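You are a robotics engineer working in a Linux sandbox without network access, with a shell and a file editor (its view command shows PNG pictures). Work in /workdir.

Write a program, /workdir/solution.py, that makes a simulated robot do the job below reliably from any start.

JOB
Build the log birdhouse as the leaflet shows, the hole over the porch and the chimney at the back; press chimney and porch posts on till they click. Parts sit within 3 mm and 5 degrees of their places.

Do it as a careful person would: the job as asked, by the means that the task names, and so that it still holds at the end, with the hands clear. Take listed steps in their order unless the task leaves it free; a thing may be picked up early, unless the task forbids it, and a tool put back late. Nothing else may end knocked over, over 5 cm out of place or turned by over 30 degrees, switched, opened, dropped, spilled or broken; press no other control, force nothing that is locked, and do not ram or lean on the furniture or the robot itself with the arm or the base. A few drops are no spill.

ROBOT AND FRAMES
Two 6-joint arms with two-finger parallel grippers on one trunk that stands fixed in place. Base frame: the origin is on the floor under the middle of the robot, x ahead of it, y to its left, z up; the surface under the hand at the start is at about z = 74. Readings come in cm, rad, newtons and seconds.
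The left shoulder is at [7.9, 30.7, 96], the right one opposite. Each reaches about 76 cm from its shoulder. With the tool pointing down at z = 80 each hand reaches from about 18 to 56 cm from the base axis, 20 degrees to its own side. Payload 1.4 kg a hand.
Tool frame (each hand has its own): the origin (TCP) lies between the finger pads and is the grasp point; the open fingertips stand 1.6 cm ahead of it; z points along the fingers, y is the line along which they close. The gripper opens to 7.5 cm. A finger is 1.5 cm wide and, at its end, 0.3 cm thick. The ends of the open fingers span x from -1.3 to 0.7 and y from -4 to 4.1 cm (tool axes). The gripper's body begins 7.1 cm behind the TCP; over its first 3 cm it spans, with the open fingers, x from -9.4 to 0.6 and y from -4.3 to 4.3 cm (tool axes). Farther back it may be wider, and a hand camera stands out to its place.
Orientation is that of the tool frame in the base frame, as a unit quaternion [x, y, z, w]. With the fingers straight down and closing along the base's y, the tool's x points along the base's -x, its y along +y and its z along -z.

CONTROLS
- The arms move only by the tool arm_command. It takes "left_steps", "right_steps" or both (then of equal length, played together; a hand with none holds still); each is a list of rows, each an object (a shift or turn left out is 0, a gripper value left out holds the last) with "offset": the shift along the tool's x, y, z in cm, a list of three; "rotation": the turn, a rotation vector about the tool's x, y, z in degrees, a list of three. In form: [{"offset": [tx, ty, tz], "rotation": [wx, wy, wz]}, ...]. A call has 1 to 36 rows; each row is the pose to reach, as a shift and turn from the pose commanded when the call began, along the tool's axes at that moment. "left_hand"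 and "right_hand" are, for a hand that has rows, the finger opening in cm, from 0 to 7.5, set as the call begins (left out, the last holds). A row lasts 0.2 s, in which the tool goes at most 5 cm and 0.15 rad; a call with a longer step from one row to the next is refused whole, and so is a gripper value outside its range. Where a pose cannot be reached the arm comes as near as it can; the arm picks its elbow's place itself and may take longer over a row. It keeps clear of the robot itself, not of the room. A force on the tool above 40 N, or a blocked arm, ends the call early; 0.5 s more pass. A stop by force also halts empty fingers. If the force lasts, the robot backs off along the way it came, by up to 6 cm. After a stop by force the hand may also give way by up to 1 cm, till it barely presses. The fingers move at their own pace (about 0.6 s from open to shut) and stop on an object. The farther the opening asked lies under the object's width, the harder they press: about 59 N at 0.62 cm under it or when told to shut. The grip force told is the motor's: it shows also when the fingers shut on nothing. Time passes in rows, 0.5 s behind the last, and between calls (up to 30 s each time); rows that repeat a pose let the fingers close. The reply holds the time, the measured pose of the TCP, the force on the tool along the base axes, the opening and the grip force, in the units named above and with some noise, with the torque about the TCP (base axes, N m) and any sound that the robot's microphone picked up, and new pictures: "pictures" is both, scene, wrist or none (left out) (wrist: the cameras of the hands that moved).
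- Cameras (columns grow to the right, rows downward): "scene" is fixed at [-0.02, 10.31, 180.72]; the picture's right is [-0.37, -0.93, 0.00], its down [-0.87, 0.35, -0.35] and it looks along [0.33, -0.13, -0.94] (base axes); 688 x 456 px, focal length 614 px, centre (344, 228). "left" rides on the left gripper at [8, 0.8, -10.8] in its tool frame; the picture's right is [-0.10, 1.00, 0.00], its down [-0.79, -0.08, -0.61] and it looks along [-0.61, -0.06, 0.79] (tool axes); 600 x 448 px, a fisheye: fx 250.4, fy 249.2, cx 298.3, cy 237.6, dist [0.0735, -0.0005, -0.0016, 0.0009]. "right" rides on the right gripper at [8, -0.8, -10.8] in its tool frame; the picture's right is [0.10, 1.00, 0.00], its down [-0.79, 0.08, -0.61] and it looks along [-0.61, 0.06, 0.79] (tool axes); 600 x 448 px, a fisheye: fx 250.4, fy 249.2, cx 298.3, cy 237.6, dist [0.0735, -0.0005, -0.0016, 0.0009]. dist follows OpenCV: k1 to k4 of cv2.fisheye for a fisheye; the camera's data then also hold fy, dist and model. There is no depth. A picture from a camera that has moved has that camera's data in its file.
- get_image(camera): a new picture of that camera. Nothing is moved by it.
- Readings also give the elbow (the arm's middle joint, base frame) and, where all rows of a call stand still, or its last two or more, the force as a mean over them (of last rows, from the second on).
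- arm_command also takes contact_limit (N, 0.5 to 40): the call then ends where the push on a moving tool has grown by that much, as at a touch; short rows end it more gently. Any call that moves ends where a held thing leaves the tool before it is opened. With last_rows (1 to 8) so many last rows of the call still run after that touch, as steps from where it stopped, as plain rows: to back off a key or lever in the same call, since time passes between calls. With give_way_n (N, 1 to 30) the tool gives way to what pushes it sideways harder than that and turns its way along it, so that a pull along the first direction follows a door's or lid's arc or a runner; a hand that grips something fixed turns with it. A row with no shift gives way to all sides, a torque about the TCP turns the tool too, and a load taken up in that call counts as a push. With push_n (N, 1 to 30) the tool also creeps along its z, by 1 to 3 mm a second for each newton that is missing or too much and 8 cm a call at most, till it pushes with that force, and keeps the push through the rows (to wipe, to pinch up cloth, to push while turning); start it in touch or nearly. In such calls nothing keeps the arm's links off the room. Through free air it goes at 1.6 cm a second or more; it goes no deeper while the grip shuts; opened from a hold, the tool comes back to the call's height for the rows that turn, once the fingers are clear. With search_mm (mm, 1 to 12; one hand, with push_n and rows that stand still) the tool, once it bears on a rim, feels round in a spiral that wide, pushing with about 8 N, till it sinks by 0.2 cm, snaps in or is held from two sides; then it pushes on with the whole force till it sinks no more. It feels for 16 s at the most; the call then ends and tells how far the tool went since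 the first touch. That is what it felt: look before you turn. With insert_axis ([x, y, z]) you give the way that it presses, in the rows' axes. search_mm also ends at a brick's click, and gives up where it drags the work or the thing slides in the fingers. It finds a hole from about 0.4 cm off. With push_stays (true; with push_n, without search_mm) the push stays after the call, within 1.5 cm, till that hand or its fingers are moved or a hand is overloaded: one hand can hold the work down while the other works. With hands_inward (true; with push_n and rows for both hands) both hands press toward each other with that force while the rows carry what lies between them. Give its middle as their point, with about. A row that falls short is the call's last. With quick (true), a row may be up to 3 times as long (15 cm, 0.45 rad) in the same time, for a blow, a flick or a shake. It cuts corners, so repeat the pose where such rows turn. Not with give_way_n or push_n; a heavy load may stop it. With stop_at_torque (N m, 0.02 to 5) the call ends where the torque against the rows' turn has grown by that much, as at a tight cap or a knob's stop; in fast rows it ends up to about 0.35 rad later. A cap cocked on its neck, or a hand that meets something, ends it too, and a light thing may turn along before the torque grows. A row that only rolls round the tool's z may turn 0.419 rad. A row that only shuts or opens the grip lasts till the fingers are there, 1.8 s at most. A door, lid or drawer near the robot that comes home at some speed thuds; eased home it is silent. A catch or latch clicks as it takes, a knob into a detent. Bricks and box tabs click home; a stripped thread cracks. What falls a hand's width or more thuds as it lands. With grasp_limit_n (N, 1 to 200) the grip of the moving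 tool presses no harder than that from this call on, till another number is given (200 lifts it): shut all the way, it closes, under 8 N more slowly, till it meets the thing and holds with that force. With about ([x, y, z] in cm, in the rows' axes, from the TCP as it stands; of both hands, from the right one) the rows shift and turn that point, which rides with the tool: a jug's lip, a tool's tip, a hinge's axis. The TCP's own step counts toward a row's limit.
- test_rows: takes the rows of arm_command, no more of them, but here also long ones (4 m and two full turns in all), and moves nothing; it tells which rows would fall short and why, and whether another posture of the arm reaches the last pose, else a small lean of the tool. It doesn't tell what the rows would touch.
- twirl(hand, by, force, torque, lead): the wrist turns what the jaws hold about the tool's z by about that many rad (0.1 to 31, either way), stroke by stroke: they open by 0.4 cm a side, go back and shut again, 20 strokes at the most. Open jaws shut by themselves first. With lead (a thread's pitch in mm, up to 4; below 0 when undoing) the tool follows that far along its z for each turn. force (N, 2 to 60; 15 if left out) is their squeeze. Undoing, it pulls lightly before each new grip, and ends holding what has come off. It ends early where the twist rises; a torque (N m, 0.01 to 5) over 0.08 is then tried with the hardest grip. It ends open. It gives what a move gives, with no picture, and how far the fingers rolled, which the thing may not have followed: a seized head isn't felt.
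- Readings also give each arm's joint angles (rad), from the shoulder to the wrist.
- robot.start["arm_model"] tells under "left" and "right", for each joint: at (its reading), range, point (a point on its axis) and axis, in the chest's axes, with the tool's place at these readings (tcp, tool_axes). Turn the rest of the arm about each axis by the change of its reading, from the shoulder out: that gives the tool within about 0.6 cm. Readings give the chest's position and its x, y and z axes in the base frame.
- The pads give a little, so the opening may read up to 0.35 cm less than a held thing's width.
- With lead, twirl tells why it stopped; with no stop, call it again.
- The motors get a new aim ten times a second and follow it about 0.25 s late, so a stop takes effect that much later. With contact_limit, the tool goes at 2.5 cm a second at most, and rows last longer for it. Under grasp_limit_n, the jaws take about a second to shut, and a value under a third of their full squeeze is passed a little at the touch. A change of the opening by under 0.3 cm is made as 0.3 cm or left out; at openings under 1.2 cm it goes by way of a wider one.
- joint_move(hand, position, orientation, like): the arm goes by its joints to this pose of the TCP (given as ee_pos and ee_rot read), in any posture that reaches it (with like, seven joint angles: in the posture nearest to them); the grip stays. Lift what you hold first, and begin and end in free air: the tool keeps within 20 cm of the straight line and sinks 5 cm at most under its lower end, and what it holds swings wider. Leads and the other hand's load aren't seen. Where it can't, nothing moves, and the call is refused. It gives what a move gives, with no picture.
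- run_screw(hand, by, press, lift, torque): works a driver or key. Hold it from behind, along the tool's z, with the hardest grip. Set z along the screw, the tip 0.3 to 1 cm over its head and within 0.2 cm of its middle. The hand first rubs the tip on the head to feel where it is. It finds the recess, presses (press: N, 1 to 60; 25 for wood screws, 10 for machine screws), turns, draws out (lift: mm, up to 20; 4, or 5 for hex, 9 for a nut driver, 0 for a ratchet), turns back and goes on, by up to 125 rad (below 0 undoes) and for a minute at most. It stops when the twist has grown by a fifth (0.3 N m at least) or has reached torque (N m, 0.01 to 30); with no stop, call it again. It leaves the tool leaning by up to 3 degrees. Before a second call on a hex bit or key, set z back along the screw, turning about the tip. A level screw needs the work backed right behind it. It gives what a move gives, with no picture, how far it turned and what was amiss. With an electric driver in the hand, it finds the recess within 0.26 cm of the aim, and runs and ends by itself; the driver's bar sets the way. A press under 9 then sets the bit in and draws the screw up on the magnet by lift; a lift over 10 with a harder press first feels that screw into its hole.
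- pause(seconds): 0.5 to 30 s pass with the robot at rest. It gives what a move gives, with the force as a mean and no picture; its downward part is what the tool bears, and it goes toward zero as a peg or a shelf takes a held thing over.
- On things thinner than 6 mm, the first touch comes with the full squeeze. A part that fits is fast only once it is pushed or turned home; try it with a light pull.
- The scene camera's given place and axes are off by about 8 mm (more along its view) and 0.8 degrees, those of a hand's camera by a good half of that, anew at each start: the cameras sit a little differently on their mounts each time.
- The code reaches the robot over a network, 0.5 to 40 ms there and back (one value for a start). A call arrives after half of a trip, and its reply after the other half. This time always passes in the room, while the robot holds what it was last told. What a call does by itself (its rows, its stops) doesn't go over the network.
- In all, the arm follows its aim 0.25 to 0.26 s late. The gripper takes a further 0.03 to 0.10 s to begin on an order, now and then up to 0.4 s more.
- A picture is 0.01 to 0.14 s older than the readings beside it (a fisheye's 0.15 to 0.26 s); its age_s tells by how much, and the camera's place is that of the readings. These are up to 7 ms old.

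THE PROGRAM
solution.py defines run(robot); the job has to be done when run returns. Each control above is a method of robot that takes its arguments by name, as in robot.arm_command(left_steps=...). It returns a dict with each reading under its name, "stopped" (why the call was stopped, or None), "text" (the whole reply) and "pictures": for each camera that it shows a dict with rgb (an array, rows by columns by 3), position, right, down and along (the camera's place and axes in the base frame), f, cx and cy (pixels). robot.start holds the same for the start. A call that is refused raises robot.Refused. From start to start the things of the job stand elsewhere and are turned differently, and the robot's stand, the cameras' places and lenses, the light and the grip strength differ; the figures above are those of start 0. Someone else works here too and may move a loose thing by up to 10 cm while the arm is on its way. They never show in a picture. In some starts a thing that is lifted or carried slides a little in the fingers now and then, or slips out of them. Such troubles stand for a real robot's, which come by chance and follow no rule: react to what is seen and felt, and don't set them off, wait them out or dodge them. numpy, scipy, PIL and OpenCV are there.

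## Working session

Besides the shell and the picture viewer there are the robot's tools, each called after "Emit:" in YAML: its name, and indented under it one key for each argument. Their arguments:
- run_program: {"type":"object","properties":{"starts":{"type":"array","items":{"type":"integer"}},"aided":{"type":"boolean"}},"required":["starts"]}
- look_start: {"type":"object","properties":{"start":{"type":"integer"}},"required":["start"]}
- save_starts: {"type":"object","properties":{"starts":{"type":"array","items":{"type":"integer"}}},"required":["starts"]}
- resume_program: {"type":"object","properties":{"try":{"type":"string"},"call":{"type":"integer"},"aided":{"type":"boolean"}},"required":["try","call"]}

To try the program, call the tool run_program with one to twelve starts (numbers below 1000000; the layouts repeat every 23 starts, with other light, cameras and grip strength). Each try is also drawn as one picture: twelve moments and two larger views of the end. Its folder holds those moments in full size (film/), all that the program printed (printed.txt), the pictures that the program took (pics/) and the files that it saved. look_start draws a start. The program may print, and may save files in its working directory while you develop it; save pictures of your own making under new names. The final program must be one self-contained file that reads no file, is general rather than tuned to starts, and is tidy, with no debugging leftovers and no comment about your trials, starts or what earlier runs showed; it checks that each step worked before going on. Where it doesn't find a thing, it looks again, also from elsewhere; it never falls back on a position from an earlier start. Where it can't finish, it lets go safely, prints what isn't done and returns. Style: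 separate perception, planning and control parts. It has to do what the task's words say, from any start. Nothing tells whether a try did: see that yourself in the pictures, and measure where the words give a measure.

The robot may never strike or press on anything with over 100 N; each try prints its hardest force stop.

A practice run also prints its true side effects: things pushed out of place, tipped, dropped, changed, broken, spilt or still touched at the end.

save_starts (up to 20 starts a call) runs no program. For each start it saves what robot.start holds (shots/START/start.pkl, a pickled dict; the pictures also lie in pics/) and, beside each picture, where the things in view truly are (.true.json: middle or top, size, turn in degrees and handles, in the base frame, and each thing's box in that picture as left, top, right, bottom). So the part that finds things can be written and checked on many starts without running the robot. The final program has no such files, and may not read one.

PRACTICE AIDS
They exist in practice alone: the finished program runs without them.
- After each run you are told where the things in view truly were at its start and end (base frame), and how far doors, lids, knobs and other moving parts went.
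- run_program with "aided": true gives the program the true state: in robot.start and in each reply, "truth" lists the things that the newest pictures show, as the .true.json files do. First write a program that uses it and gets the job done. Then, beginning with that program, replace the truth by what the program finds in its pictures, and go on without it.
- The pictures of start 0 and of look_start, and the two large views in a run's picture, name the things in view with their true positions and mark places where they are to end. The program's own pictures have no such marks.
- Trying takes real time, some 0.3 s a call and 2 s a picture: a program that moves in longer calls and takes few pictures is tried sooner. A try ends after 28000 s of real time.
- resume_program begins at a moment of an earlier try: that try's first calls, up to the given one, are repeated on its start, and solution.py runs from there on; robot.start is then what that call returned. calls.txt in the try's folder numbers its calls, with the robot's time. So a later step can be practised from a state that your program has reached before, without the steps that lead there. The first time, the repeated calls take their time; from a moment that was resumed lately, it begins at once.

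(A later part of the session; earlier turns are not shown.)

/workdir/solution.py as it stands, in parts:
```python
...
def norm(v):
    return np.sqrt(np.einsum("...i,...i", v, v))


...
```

View /tmp/m1.png

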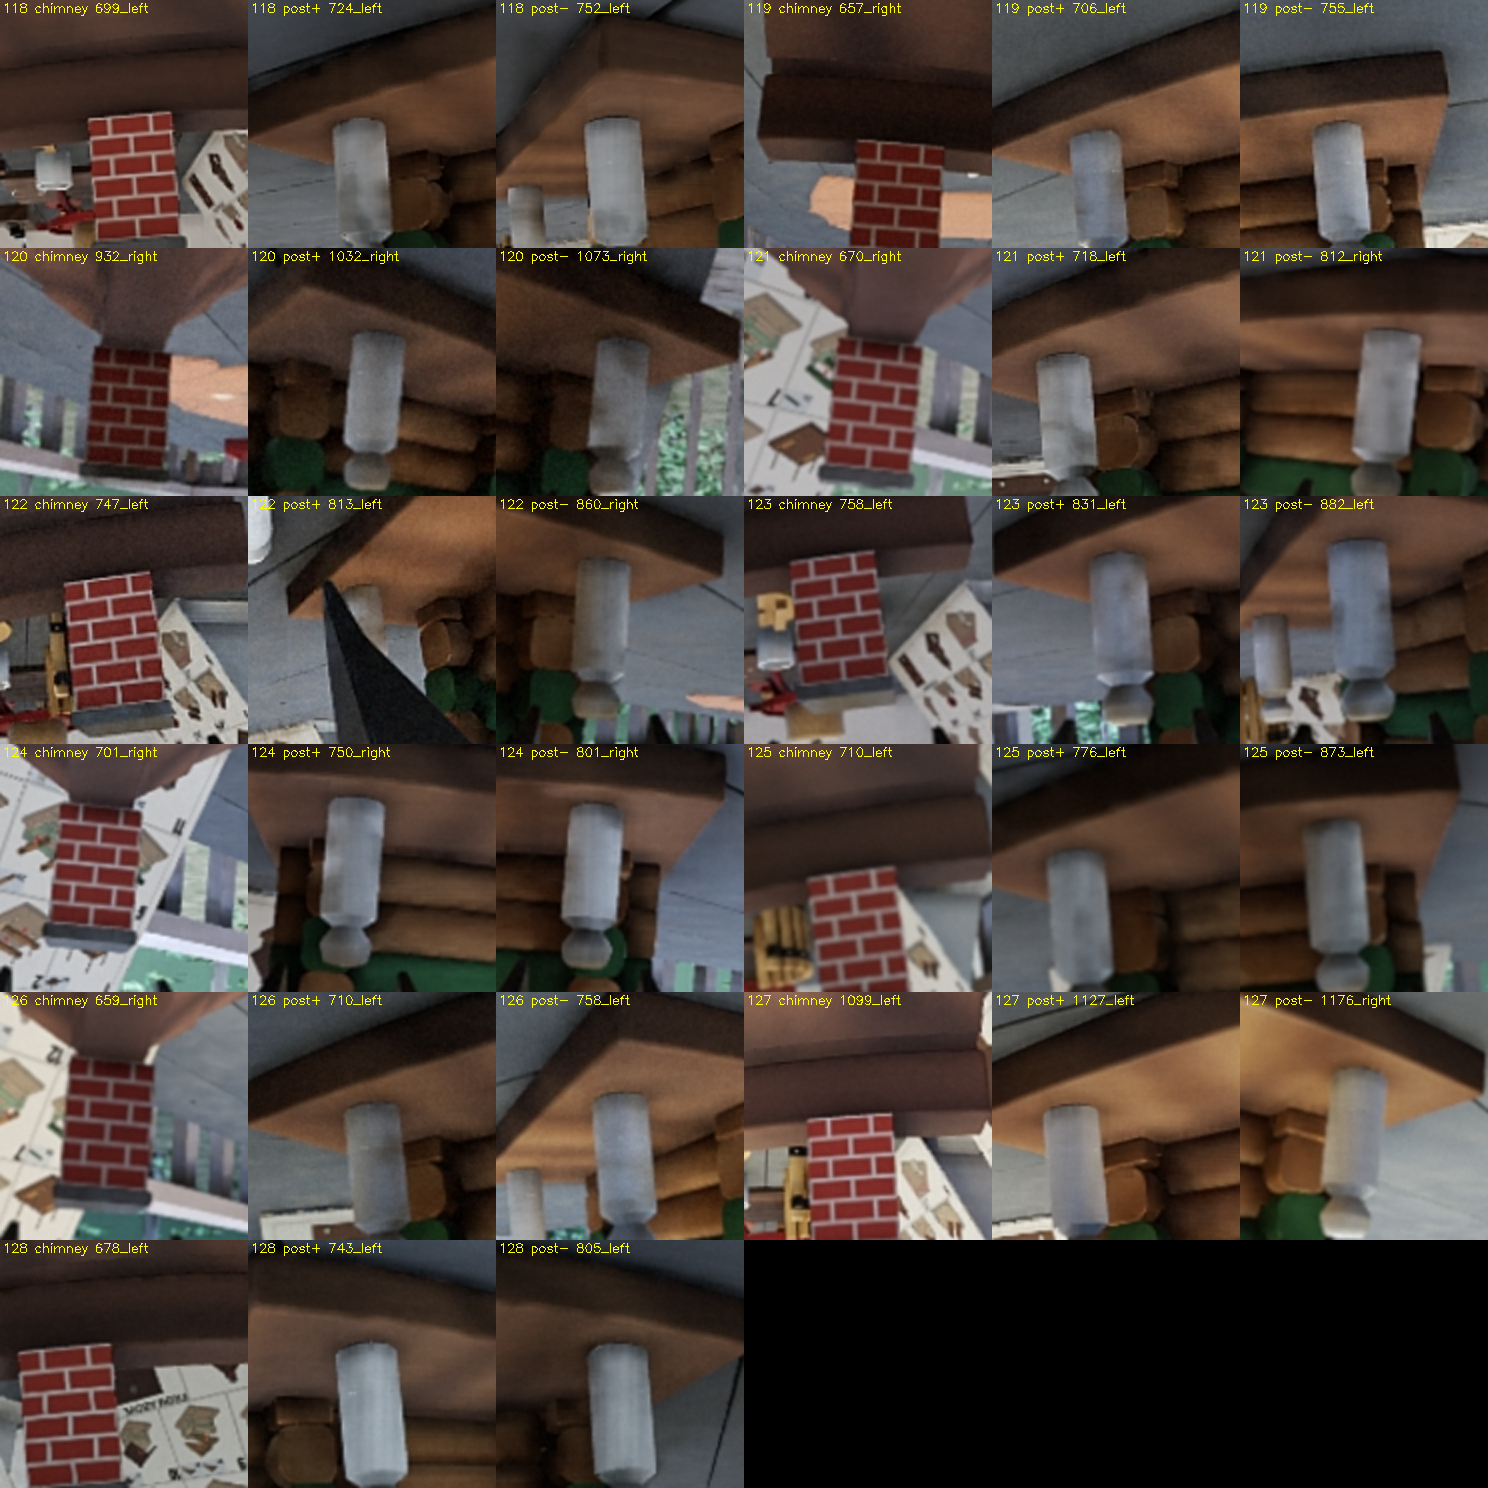

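View /tmp/m2.png

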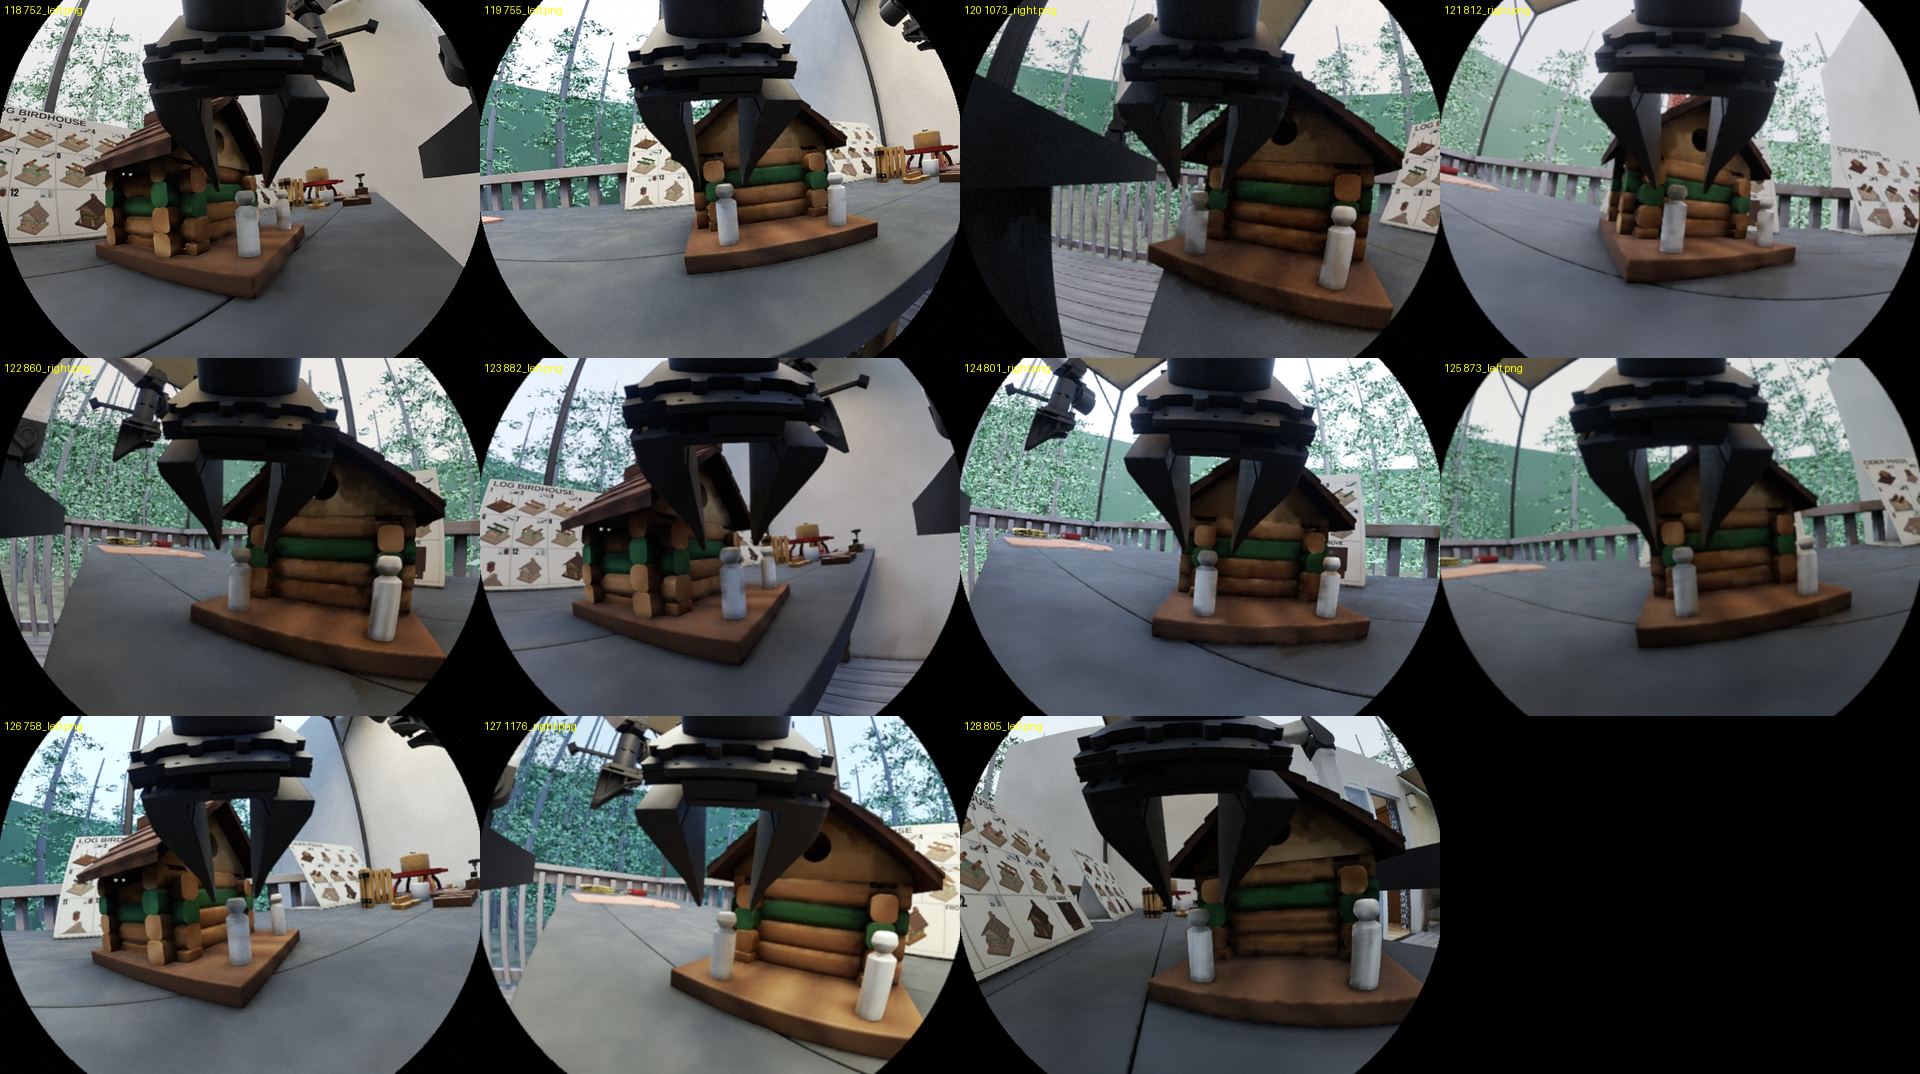

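View /tmp/m3.png

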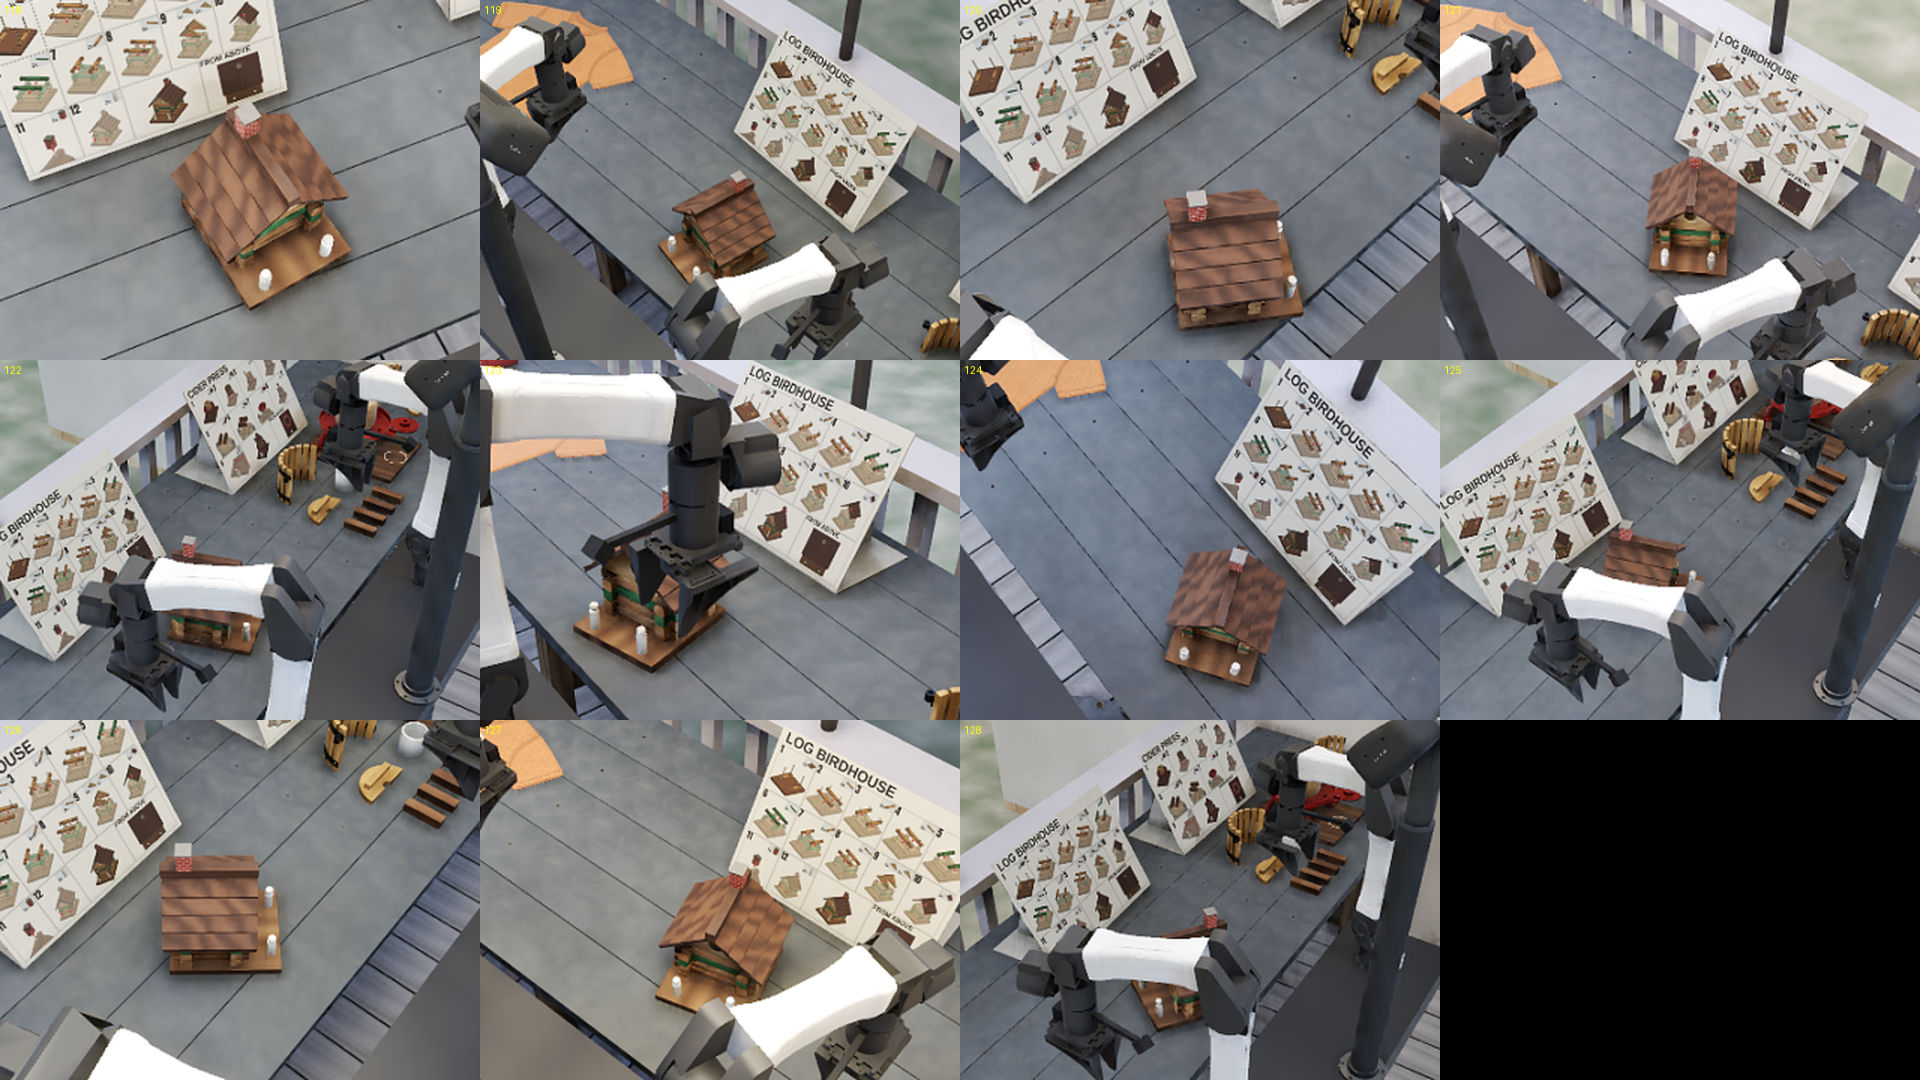

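```bash
cd /workdir && cmp solution.py /tmp/solution_final_v3.py && for r in runs/06[123]_start1*; do cmp $r/solution.py solution.py; done; echo "slips per try:"; grep -c "held thing left" runs/06[123]_start1*/printed.txt | grep -v ':0'; cat runs/06[123]_start1*/printed.txt | sed 's/stopped in row.*/(part left the hand)/' | sort | uniq -c | sort -rn; grep -L Setback runs/06[123]_start1*/printed.txt
python3 - <<'E'
import numpy as np
D={118:((44.9,-14.0,-82),[(51.3,-13.0),(51.4,-13.0),(48.0,-19.1),(47.9,-19.1),(43.1,-14.2),(51.4,-13.1),(46.6,-8.2),(46.5,-8.2)]),
119:((43.7,2.8,-100),[(41.9,3.1),(45.2,-3.0),(46.9,7.8),(42.0,3.1),(50.2,1.7),(45.1,-3.0),(47.0,7.9),(42.0,3.2),(50.3,1.6)]),
120:((38.0,-3.8,-35),[(41.8,1.6),(37.0,-5.3),(43.9,-5.0),(34.9,1.4),(41.8,1.7),(35.0,1.4),(43.8,-5.0),(36.9,-5.3),(34.9,1.3),(36.9,-5.2),(36.8,-5.2)]),
121:((52.5,2.8,-52),[(51.1,1.7),(51.1,8.6),(57.8,-0.1),(57.8,6.9),(57.7,-0.1),(51.1,1.6),(51.0,8.6),(51.1,1.8),(54.5,4.4),(49.4,-5.9),(43.3,2.0)]),
122:((43.8,-4.2,-73),[(50.1,-2.2),(47.7,-8.7),(44.4,1.8),(50.2,-2.3),(42.1,-4.8),(47.7,-8.8),(44.5,1.8),(42.0,-4.8),(42.1,-4.7),(46.0,-3.5),(37.8,-11.3)]),
123:((42.0,-9.8,-74),[(48.4,-7.9),(40.3,-10.2),(42.7,-3.8),(45.8,-14.3),(48.4,-8.0),(40.2,-10.2),(45.8,-14.4),(42.9,-3.8),(45.9,-14.3),(42.8,-3.8),(40.3,-10.3)]),
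124:((46.7,-7.9,-56),[(45.3,-8.8),(45.2,-8.9),(45.6,-2.0),(45.7,-2.0),(52.1,-4.2),(51.7,-11.1),(52.2,-4.2),(51.8,-11.1),(45.3,-9.0),(48.7,-6.7),(43.1,-16.4)]),
125:((43.8,-5.3,-68),[(48.0,-9.5),(44.0,0.7),(42.2,-5.9),(42.1,-6.0),(42.1,-5.9),(50.0,-2.9),(48.1,-9.5),(44.0,0.8),(50.0,-2.8),(42.1,-5.8),(50.1,-2.9),(46.2,-4.3)]),
126:((49.7,-4.6,-50),[(54.7,-0.3),(48.3,-5.9),(48.0,1.1),(55.0,-7.4),(48.2,-5.8),(54.8,-0.4),(47.9,1.1),(48.3,-5.8),(54.7,-0.4),(55.1,-7.3),(48.0,1.2)]),
127:((44.6,-4.3,-75),[(43.0,-4.7),(51.0,-2.5),(45.5,1.6),(48.4,-8.9),(42.9,-4.8),(48.5,-8.9),(45.5,1.8),(45.5,1.7),(42.9,-4.7),(51.0,-2.6),(47.0,-3.6)]),
128:((41.6,-8.6,146),[(42.6,-7.2),(37.9,-14.0),(44.8,-13.7),(35.7,-7.5),(42.6,-7.1),(37.9,-14.1),(42.5,-7.1),(37.8,-14.0),(42.7,-7.2)])}
T=np.array([(0,-1.8),(0,6.6),(5.5,2.4),(-5.5,2.4),(0,2.4),(5.04,-7.78),(-5.04,-7.78)])
for s,((x,y,w),P) in D.items():
    w=np.radians(w);R=np.array([[np.cos(w),-np.sin(w)],[np.sin(w),np.cos(w)]])
    L=(np.array(P)-(x,y))@R
    print(s,'max off, cm',np.linalg.norm(L[:,None]-T,axis=2).min(1).max().round(2))
E
```

```text
slips per try:
runs/061_start108/printed.txt:1
runs/062_start112/printed.txt:1
runs/062_start115/printed.txt:3
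runs/062_start116/printed.txt:4
runs/063_start125/printed.txt:1
runs/063_start126/printed.txt:1
runs/063_start127/printed.txt:3
     23 The birdhouse is built.
     10 Setback: the left arm stopped: (part left the hand)
      9 Setback: a long green log is not where it was.
      8 Setback: the house does not look as expected.
      6 Setback: the chimney lies otherwise than planned for.
      5 Setback: a long plain log is not where it was.
      4 Setback: the right arm stopped: (part left the hand)
      3 Setback: the porch post does not click and needs a new grip.
      2 Setback: the porch post has slid too far in the hand.
      2 Setback: the porch post did not stay where it was put.
      2 Setback: the left hand has no clear way.
      2 Setback: a roof is not where it was.
      1 Setback: the short green log lies otherwise than planned for.
      1 Setback: the roof did not stay where it was put.
      1 Setback: the right hand has no clear way.
      1 Setback: the right hand has no clear way back.
      1 Setback: the gable with a hole does not go on.
      1 Setback: the chimney has slid too far in the hand.
      1 Setback: a short plain log is not where it was.
      1 Setback: a porch post is not where it was.
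runs/061_start106/printed.txt
runs/063_start118/printed.txt
runs/063_start124/printed.txt
118 max off, cm 0.16
119 max off, cm 0.12
120 max off, cm 0.18
121 max off, cm 0.16
122 max off, cm 0.11
123 max off, cm 0.15
124 max off, cm 0.14
125 max off, cm 0.2
126 max off, cm 0.15
127 max off, cm 0.18
128 max off, cm 0.13
```

View /workdir/runs/063_start127/film.png

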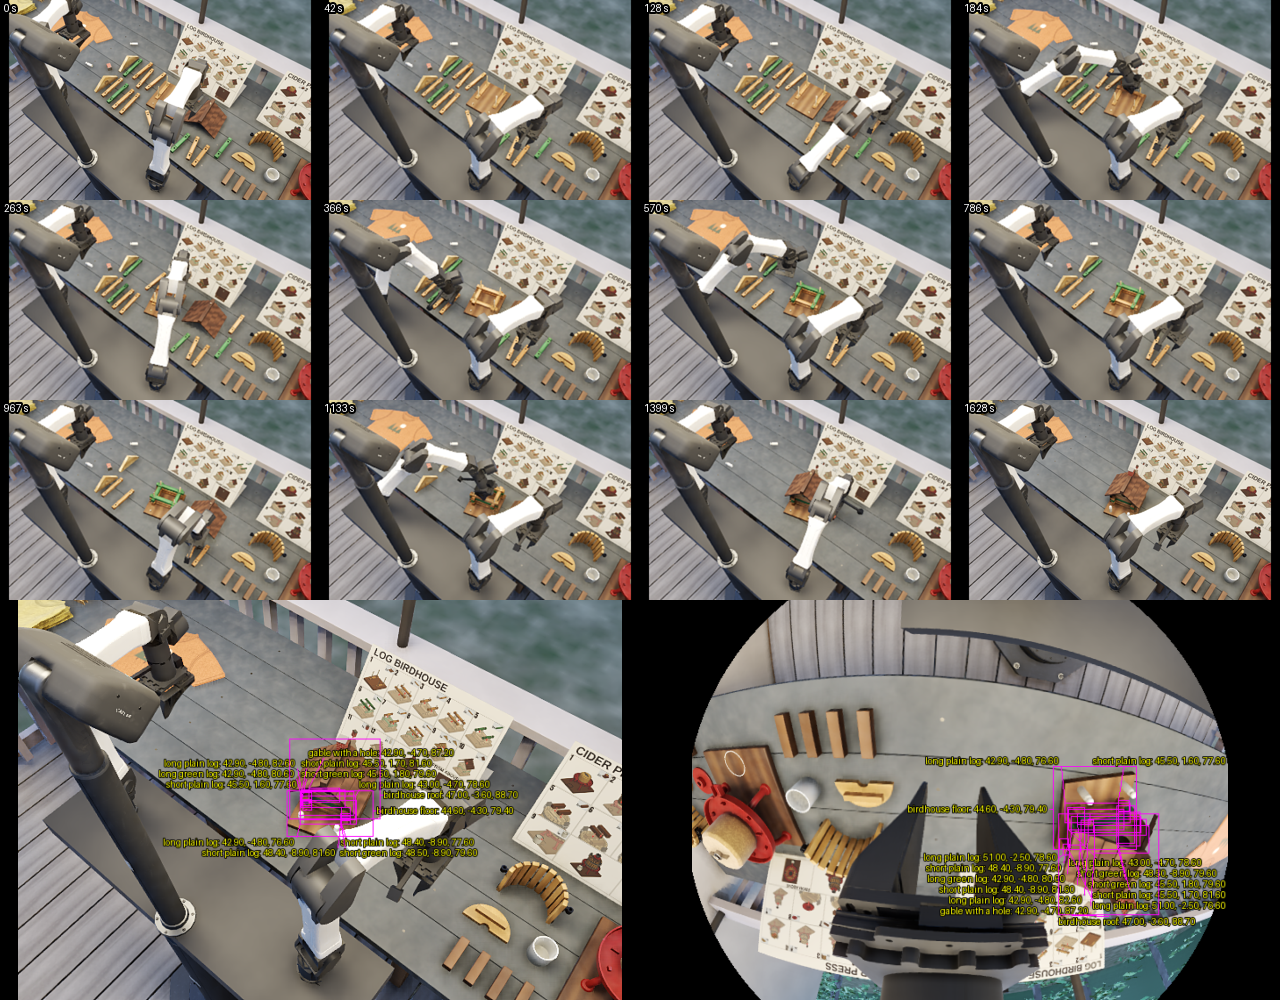

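```bash
cd /workdir && awk '$2>575 && $2<900' runs/063_start127/calls.txt | awk '{printf "%s:%s:%s ", $1,$2,substr($4,1,5)}' | cut -c1-3500; echo; grep -n "is not where it was" solution.py; ls runs/063_start127/pics | awk -F_ '$1>400 && $1<680' | grep png | tr '\n' ' '
```

```text
375:576.8:test_ 376:579.1:arm_c 377:579.1:get_i 378:580.7:arm_c 379:582.4:arm_c 380:582.5:test_ 381:586.2:arm_c 382:586.2:get_i 383:586.3:test_ 384:588.8:arm_c 385:588.8:get_i 386:593.3:test_ 387:595.6:arm_c 388:595.6:get_i 389:596.9:arm_c 390:598.6:arm_c 391:598.6:test_ 392:602.4:arm_c 393:602.4:get_i 394:602.4:test_ 395:604.9:arm_c 396:604.9:get_i 397:609.6:test_ 398:611.9:arm_c 399:611.9:get_i 400:613.2:arm_c 401:614.9:arm_c 402:614.9:test_ 403:618.6:arm_c 404:618.7:get_i 405:618.7:test_ 406:621.2:arm_c 407:621.2:get_i 408:625.8:test_ 409:628.1:arm_c 410:628.1:get_i 411:629.6:arm_c 412:631.1:arm_c 413:632.2:arm_c 414:633.3:arm_c 415:634.5:arm_c 416:636.0:arm_c 417:637.1:arm_c 418:638.8:arm_c 419:638.9:test_ 420:642.6:arm_c 421:642.6:get_i 422:642.6:test_ 423:645.1:arm_c 424:645.1:get_i 425:648.6:test_ 426:651.9:arm_c 427:651.9:get_i 428:651.9:test_ 429:653.4:arm_c 430:653.4:get_i 431:653.5:test_ 432:655.6:arm_c 433:655.6:get_i 434:655.6:test_ 435:658.4:arm_c 436:658.4:get_i 437:658.4:test_ 438:662.1:arm_c 439:662.1:get_i 440:662.1:test_ 441:666.9:arm_c 442:666.9:get_i 443:666.9:test_ 444:670.4:arm_c 445:670.5:get_i 446:670.5:test_ 447:672.8:arm_c 448:672.8:get_i 449:672.8:test_ 450:675.2:arm_c 451:675.2:get_i 452:675.2:test_ 453:677.5:arm_c 454:677.5:get_i 455:677.6:test_ 456:680.9:arm_c 457:680.9:get_i 458:680.9:test_ 459:684.6:arm_c 460:684.7:test_ 461:688.2:arm_c 462:688.2:get_i 463:688.2:test_ 464:689.7:arm_c 465:689.8:get_i 466:689.8:test_ 467:691.7:arm_c 468:691.7:get_i 469:691.7:test_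 470:695.5:arm_c 471:695.5:get_i 472:695.5:test_ 473:700.2:arm_c 474:700.2:get_i 475:700.3:test_ 476:703.8:arm_c 477:703.8:get_i 478:703.8:test_ 479:706.1:arm_c 480:706.1:get_i 481:706.2:test_ 482:708.5:arm_c 483:708.5:get_i 484:708.5:test_ 485:710.9:arm_c 486:710.9:get_i 487:710.9:test_ 488:714.2:arm_c 489:714.2:get_i 490:717.6:test_ 491:721.4:arm_c 492:721.4:test_ 493:726.3:arm_c 494:726.3:get_i 495:727.8:arm_c 496:729.4:arm_c 497:730.5:arm_c 498:731.6:arm_c 499:732.7:arm_c 500:734.2:arm_c 501:735.4:arm_c 502:737.1:arm_c 503:737.1:test_ 504:743.9:arm_c 505:743.9:get_i 506:743.9:test_ 507:746.4:arm_c 508:746.4:get_i 509:749.8:test_ 510:753.1:arm_c 511:753.1:get_i 512:753.1:test_ 513:754.6:arm_c 514:754.7:get_i 515:754.7:test_ 516:756.8:arm_c 517:756.8:get_i 518:756.8:test_ 519:759.6:arm_c 520:759.6:get_i 521:759.6:test_ 522:763.3:arm_c 523:763.3:get_i 524:763.4:test_ 525:768.1:arm_c 526:768.1:get_i 527:768.1:test_ 528:771.6:arm_c 529:771.6:get_i 530:771.7:test_ 531:774.0:arm_c 532:774.0:get_i 533:774.0:test_ 534:776.4:arm_c 535:776.4:get_i 536:776.4:test_ 537:778.7:arm_c 538:778.7:get_i 539:778.8:test_ 540:782.1:arm_c 541:782.1:get_i 542:782.1:test_ 543:785.9:arm_c 544:785.9:test_ 545:788.8:arm_c 546:788.8:get_i 547:788.8:test_ 548:790.3:arm_c 549:790.4:get_i 550:790.4:test_ 551:792.5:arm_c 552:792.5:get_i 553:792.5:test_ 554:795.1:arm_c 555:795.1:get_i 556:795.1:test_ 557:798.8:arm_c 558:798.8:get_i 559:798.9:test_ 560:803.6:arm_c 561:803.6:get_i 562:803.6:test_ 563:807.1:arm_c 564:807.2:get_i 565:807.2:test_ 566:809.5:arm_c 567:809.5:get_i 568:809.5:test_ 569:811.9:arm_c 570:811.9:get_i 571:811.9:test_ 572:814.4:arm_c 573:814.5:get_i 574:814.5:test_ 575:817.8:arm_c 576:817.8:get_i 577:820.3:test_ 578:824.0:arm_c 579:824.0:test_ 580:827.6:arm_c 581:827.6:get_i 582:829.1:arm_c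 583:830.6:arm_c 584:831.7:arm_c 585:833.2:arm_c 586:834.9:arm_c 587:835.1:test_ 588:836.4:arm_c 589:837.1:joint 590:838.3:arm_c 591:839.2:arm_c 592:839.2:test_ 593:842.9:ar

2696:        raise Lost(f"a {thing.kind.name} is not where it was", thing.middle)
402_left.png 405_left.png 411_left.png 414_left.png 417_left.png 422_left.png 425_left.png 428_left.png 434_left.png 437_left.png 440_left.png 445_left.png 448_left.png 451_left.png 463_left.png 466_left.png 469_left.png 472_left.png 475_left.png 478_left.png 481_left.png 484_left.png 488_left.png 491_left.png 494_left.png 497_left.png 500_left.png 505_right.png 508_right.png 511_right.png 514_right.png 517_right.png 520_right.png 524_right.png 527_right.png 530_right.png 533_right.png 538_left.png 550_left.png 553_left.png 556_left.png 559_left.png 562_left.png 565_left.png 568_left.png 571_left.png 574_left.png 577_left.png 580_left.png 583_left.png 586_left.png 592_right.png 595_right.png 598_right.png 601_right.png 604_right.png 607_right.png 610_right.png 613_right.png 616_right.png 619_right.png 622_right.png 628_left.png 641_left.png 644_left.png 647_left.png 652_left.png 655_left.png 658_left.png 664_left.png 667_left.png 670_left.png 675_left.png 678_left.png 
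```

```bash
cd /workdir && sed -n 2660,2790p solution.py; python3 - <<'E'
from PIL import Image, ImageDraw
fs='411 414 417 422 425 428 434 437 440 445 448 451'.split()
W,H=480,358
M=Image.new('RGB',(W*4,H*3))
for i,f in enumerate(fs):
    im=Image.open(f'runs/063_start127/pics/{f}_left.png').convert('RGB').rotate(180).resize((W,H),Image.LANCZOS)
    ImageDraw.Draw(im).text((4,4),f,fill=(255,255,0))
    M.paste(im,((i%4)*W,(i//4)*H))
M.save('/tmp/m2.png')
E
```

```text
            if self.missing[seat.kind]:
                self.vain_searches += 1
                raise Trouble(f"a {seat.kind.name} is not found")
        self.vain_searches = 0

    def must_search(self):
        """Whether a part for this step of the leaflet is missing. If it stays so, the one at hand goes on first."""
        kinds = {seat.kind for seat in self.open_seats()}
        can_go_on = self.vain_searches >= 3 and any(thing.kind in kinds for thing in self.loose)
        return self.survey_due or any(self.missing[kind] for kind in kinds) and not can_go_on

    def forget_moved(self, views):
        """Strikes the loose parts that the views do not show where they were."""
        for thing in list(self.loose):
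            others = self.room.without(thing).things
            near = [view for view in best_views(views, thing, others, 2) if norm(view.eye - thing.middle) < 35]
            fit = Fit(near, [thing], others, ON_TABLE * (0.3, 0.3, 1, 1, 1, 0.3), restarts=6)
            if fit.count > 0.12 * len(thing.shape.points):
                absent = fit.support < 0.45 and support_for(near, thing, others) < 0.55
                if absent or thing.kind in LOGS and fit.support < 0.9 and other_length(near, thing, others):
                    self.forget(thing)

    def check_surroundings(self, view, but=None):
        """Notices loose parts that are no longer where they were."""
        held = self.arms[view.model].held
        room = self.room.with_(held.at(view.tool @ held.pose)) if held else self.room
        for thing in self.loose:
            if thing not in [but, *self.confirmed] and has_gone(view, thing, room.without(thing).things):
                self.lose(thing)

    def forget(self, thing):
        self.loose.remove(thing)
        self.ghosts.append(thing)

    def lose(self, thing):
        self.forget(thing)
        raise Lost(f"a {thing.kind.name} is not where it was", thing.middle)

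    def locate_house(self, view, others=()):
        """The floor's pose as this view shows it; less proof will do if the house has only just been seen."""
        fit = sight_house(view, self.house, self.loose + list(others))
        if fit.support < (0.33 if self.house_seen else 0.5):
            raise HouseMoved("the house does not look as expected")
        self.house_seen = True
        self.move_house(level(self.floor.at(fit.pose)))
        return fit.pose

    def find_house(self):
        """Looks for the house from afar, after it has been moved."""
        for distance in (30, 36):
            for view in self.look_at(self.floor.pose[:3, 3] + (0, 0, 3), distance):
                fit = refind_house(view, self.house, self.loose)
                if fit:
                    self.house_moved, self.house_seen = False, True
                    return self.move_house(level(self.floor.at(fit.pose)))
        raise Trouble("the house is not found again")

    # ---- Handling parts -----------------------------------------------------

    def grasp(self, arm, tool, width, further=(), up=(0, 0, 1)):
        """Comes down on a grip from above and shuts the fingers, unless they land on something."""
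        high, low = pose(p=np.outer((1.8, 0.6), up)) @ tool
        arm.glide(high, step=0.6)
        unloaded = arm.borne
        for goal in (low, tool, *further):
            arm.learn_lag()
            arm.glide(goal)
            if arm.tool[Z, 3] > goal[Z, 3] + 0.6 or arm.borne > unloaded + 9:
                return False
        arm.set_opening(0)
        return 0.55 * min(width, 2.0) < arm.opening < width + 0.35

    def see_loose(self, views, thing, hold):
        """The pose of a loose part as the first view shows it, if the hold planned for it still suits."""
        view, room = views[0], self.room.without(thing)
        self.check_surroundings(view, but=thing)
        fit = (BrickMatch(views, hold.thing, room.things) if thing.kind is CHIMNEY else
               sight_part(view, hold.thing, room.things))
        seen = thing.at(fit.pose, thing.propped)
        if fit.support < 0.5 or thing.kind in LOGS and fit.support < 0.9 and other_length([view], seen, room.things):
            self.lose(thing)
        thing.pose = among_neighbours(view, seen, self.house, room.without(*self.house).things)
        thing.pose = thing.pose if thing.propped else level(thing)
        distance, angle = gap(thing.pose, hold.thing.pose)
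        clear = room.clearance((thing.pose @ hold.grip)[None], Limb(hold.model, hold.opening))[0, 0]
        if distance > 1.0 or angle > 8 * DEG or clear < -0.2:
            raise Changed(f"the {thing.kind.name} lies otherwise than planned for")
        return fit.pose

    def pick(self, thing, hold):
        """Looks at a loose part once more, then takes it up."""
        arm, self.attempt, self.house_seen = self.arms[hold.model], hold, False
        hover, extra = raised(hold.tool, HOVER), []
        if thing.kind is CHIMNEY:
            last_eye = (hover @ arm.model.mount())[:3, 3]
            extra = self.look_at(thing.middle, 19, 1, lambda eye: complements(eye, last_eye, thing))
        self.travel(arm, hover, hold.opening)
        seen = self.see_loose([arm.look()] + extra, thing, hold)
        way = way_into_grip(self.room.without(thing), hold, seen)
        if not self.grasp(arm, way[0], hold.width, way[1:]):
            arm.set_opening(hold.opening)
            arm.glide(raised(way[-1], HOVER), step=1)
            self.failed.append(hold)
            self.survey_due = True
            self.lose(thing)
        self.loose.remove(thing)
        arm.held, arm.grip_width = thing.at(inverse(hold.grip)), arm.opening
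        arm.glide(raised(way[-1], HOVER), step=0.8)
        return arm

    def see_held(self, arm, view):
        """The part in the hand, where this view shows it; less proof will do if that is where it was."""
        fit = sight_held(view, arm.held)
        distance, angle = gap(fit.pose, view.tool @ arm.held.pose)
        if fit.support < (0.25 if distance < 0.4 and angle < 3 * DEG else 0.45):
            raise Trouble(f"the {arm.held.kind.name} is not seen in the hand")
        arm.held.pose = inverse(view.tool) @ fit.pose
        return arm.held.at(fit.pose)

    def set_down(self, arm, hold):
        """Puts the held part on the table and sees where it has come to lie."""
        self.attempt = hold
        self.travel(arm, raised(hold.tool, HOVER))
        view = arm.look()
        self.check_surroundings(view)
        tool = hold.tool
        if arm.held.kind in LOGS + GABLES and hold.width > 1.5:
            with contextlib.suppress(Trouble):
                tool = hold.thing.pose @ inverse(self.see_held(arm, view).pose) @ view.tool
        arm.glide(raised(tool, 1.0), step=0.6)
        arm.learn_lag()
```

View /tmp/m2.png

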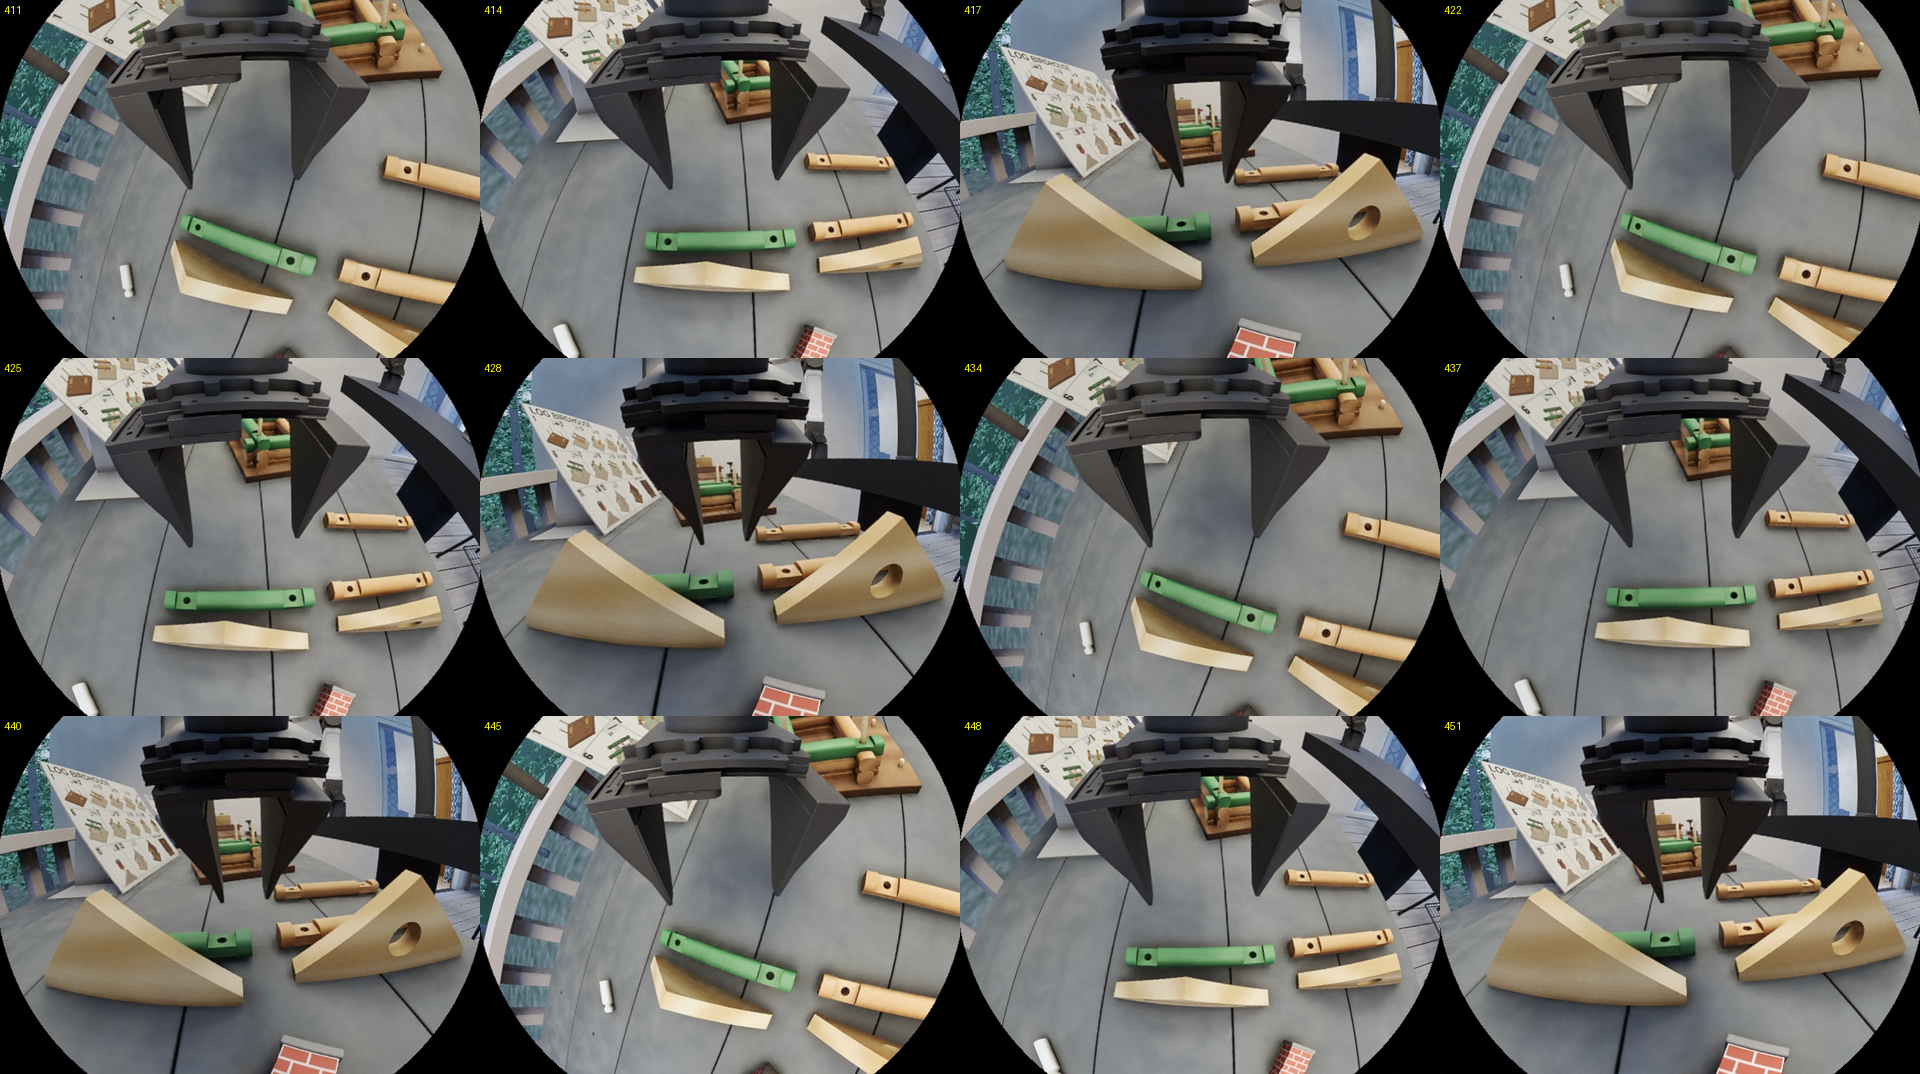

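```bash
cd /workdir && grep -n "self.failed\|self.attempt\|failed" solution.py | cut -c1-150; sed -n 3040,3134p solution.py
```

```text
1699:    """What the arms keep clear of: known things, foreign ground of unknown height, and holds that failed.
1704:    def __init__(self, things, ground=None, failed=(), ghosts=()):
1705:        self.things, self.ground, self.failed, self.ghosts = list(things), ground, failed, list(ghosts)
1708:        return Room([thing for thing in self.things if thing not in things], self.ground, self.failed, self.ghosts)
1711:        return Room(self.things + list(things), self.ground, self.failed, self.ghosts)
1714:        """Extra cost of tool poses that are much like those of failed holds."""
1716:        for hold in (hold for hold in self.failed if hold.model is model):
2523:        self.attempt, self.failed = None, []    # the hold being tried, and those that did not work
2535:        return Room(self.house + self.loose, self.ground, self.failed, self.ghosts)
2751:        arm, self.attempt, self.house_seen = self.arms[hold.model], hold, False
2762:            self.failed.append(hold)
2781:        self.attempt = hold
2813:        taker, name, self.attempt = self.other(giver), giver.held.kind.name, hold
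2858:        self.attempt, self.house_seen = hold, False
2989:        self.attempt, arm.clicked = hold, False
3034:        self.attempt = None
3060:        elif self.attempt and not isinstance(trouble, Changed):
3061:            self.failed.append(self.attempt)
        elif self.leads:
            self.search([])
        elif holder:
            self.hand_over(holder)
        elif self.must_search():
            self.search_everywhere()
        elif not self.sited and not self.postponed:
            self.prepare_site()
        else:
            self.stuck, self.postponed = [], False
            self.fill(self.open_seats())

    def recover(self, trouble):
        """Gets the hands clear after a setback and notes what has to be looked into."""
        if isinstance(trouble, Lost):
            self.leads.append(trouble.place)
        elif isinstance(trouble, HouseMoved):
            self.house_moved = True
        elif isinstance(trouble, NotYet):
            self.postponed = True
        elif self.attempt and not isinstance(trouble, Changed):
            self.failed.append(self.attempt)
        for arm in sorted(self.arms.values(), key=lambda arm: -arm.tool[Z, 3]):
            if not arm.parked:
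                self.get_clear(arm)

    def get_clear(self, arm):
        """Lifts a hand straight up out of the work, and notices if it has lost its part."""
        arm.stand_still()
        if arm.held and not arm.grips_something:
            self.leads.append(np.r_[apply(arm.tool, arm.held.middle)[:2], TABLE + 1])
            arm.held = None
        elif not arm.held and arm.squeezes:
            arm.set_opening(arm.opening + 1.2)
        tools = raised(arm.tool, np.arange(0, 13.0))
        tools = tools[np.cumprod(arm.model.angles_for(tools)[1] > 0) > 0]
        if len(tools):
            clear = self.room_for(arm).clearance(tools, Limb(arm.model, arm.opening, arm.held))[:, 0]
            merit = np.minimum(clear, 1.4) + 0.001 * np.minimum(tools[:, Z, 3], TABLE + 9)
            arm.glide(tools[merit.argmax()], step=0.6)

    def advance(self):
        """Takes steps till one more part is in place; False if that does not come about."""
        left, setbacks = len(self.todo), 0
        for _ in range(40):
            try:
                self.step()
            except Exception as trouble:    # also a fit or a plan that breaks down on poor data
                print(f"Setback: {trouble}.")
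                setbacks += 1
                with contextlib.suppress(Trouble):
                    self.recover(trouble)
            if len(self.todo) < left or setbacks > 10:
                break
        return len(self.todo) < left

    def release_low(self, arm):
        """Lowers a part for which there is no better place till it all but touches something, and lets go."""
        tools = raised(arm.tool, -np.arange(0, 40, 0.5))
        clear = self.room.clearance(tools, Limb(arm.model, arm.opening + 1.2, arm.held))[:, 0] > 0
        count = np.cumprod(clear & (arm.model.angles_for(tools)[1] > 0)).sum()
        arm.glide(tools[max(count - 1, 0)], step=0.6)
        arm.set_opening(arm.opening + 1.2)
        arm.held = None
        self.get_clear(arm)

    def withdraw(self, arm):
        """Puts down whatever a hand still holds and takes it away."""
        for set_free in (self.put_down, self.put_down, self.release_low):
            try:
                if arm.held:
                    set_free(arm)
                return self.park(arm)
            except Trouble:
                with contextlib.suppress(Trouble):
                    self.get_clear(arm)

    def report(self):
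        left = Counter(seat.kind.name for seat in self.todo)
        lines = [f"Not in place: {count} x {name}." for name, count in left.items()]
        lines += [f"A {seat.kind.name} still sat too high when it was let go." for seat in self.too_high]
        return "\n".join(lines) or "The birdhouse is built."


def run(robot):
    builder = Builder(robot)
    try:
        while builder.todo:
            if not builder.advance():
                print("The work gets no further.")
                break
    finally:
        for arm in builder.arms.values():
            builder.withdraw(arm)
        print(builder.report())
```

```bash
cd /workdir && grep -n "^def \|^class " solution.py | sed -n 95,200p | cut -c1-140; cat build; ls src
```

```text
1518:def measure_mount(model, views):
1541:class Calibration:
1672:class Limb:
1687:class Balls:
1698:class Room:
1744:def detours(model, tool):
1756:def joint_line(model, first, last, step):
1763:def plan_route(limb, room, start, goal, loaded=False):
1799:class Grips:
1812:def tips_at(x, y, lowest, yaw, pitch):
1817:def grips_along(places, lowest, width, yaw=0):
1824:def makeshift_grips_on_log(shape):
1834:def grips_on_flat_gable():
1840:def grips_on_roof_peg():
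1845:def grips_on_stub(height, width, depth):
1851:def grips_on_lying_stub(shape):
1863:def grips_on_sills():
1883:def reach_costs(model, tools, rise, downward=0.35):
1894:class Hold:
1906:def find_holds(models, room, thing, rise=HOVER, only=None, grips=None):
1932:class Move:
1939:def direct_move(thing, takes, gives):
1946:def clear_grips(model, things, thing, rise, grips, margin=0.0):
1961:def travel_costs(model, tools, rise):
1973:def footprint(thing, spacing=1.5):
1983:class Spots:
2015:def plan_stopover(models, room, thing, takes, gives, keep_off=(), rest=None):
2046:def on_its_side(thing):
2050:def plan_righting(models, room, log, takes, keep_off):
2059:def lies_flat(thing):
2063:def held_edgewise(held):
2067:def way_into_grip(room, hold, seen):
2080:def plan_lifting(gable, takes):
2086:def offering_poses(room, giver, held):
2102:def plan_change_of_hands(room, giver, taker, held):
2121:def present_grip(held, width):
2125:def hold_as_it_is(model, room, held, width, goal, rise):
2130:def releases(held):
2145:def plan_put_down(model, room, held, width, tool):
2158:def firm_holds(models, room, goal, rise):
2163:def plan_unblocking(models, room, loose, target, is_free):
2175:def plan_delivery(models, room, candidates, goal, rise):
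2196:def floor_way(start, goal, count=9):
2203:def in_floors_way(way, thing, spare=0.9):
2211:def house_before(seat, floor_pose):
2216:def bulk(things, margin):
2224:def last_seat(kind):
2228:def seat_costs(models, floors, seat, loose):
2245:def rank_sites(models, ground, floor, loose, seats, stuck):
2267:def choose_site(models, room, house, seats, stuck):
2293:def plan_slide(models, room, house, goal):
2311:def look_poses(model, room, target, distance):
2329:def eased(count):
2335:class Arm:
2508:def mirrored(model, x, y, z, yaw, pitch, lean):
2512:class Builder:
3124:def run(robot):
#!/bin/bash
cd /workdir
cat src/[0-9]*.py > solution.py
if [ "$1" = dev ]; then
  if [ -n "$2" ] && [ "$2" != - ]; then echo "RESUME='/workdir/runs/$2'" >> solution.py; else echo "RESUME=None" >> solution.py; fi
  cat dev/hooks.py >> solution.py
  [ -n "$3" ] && cat dev/$3.py >> solution.py
fi
./py -c "import ast;ast.parse(open('/workdir/solution.py').read())" && wc -l solution.py
10_geometry.py
20_kit.py
30_robot.py
40_perception.py
50_planning.py
60_control.py
70_job.py
```

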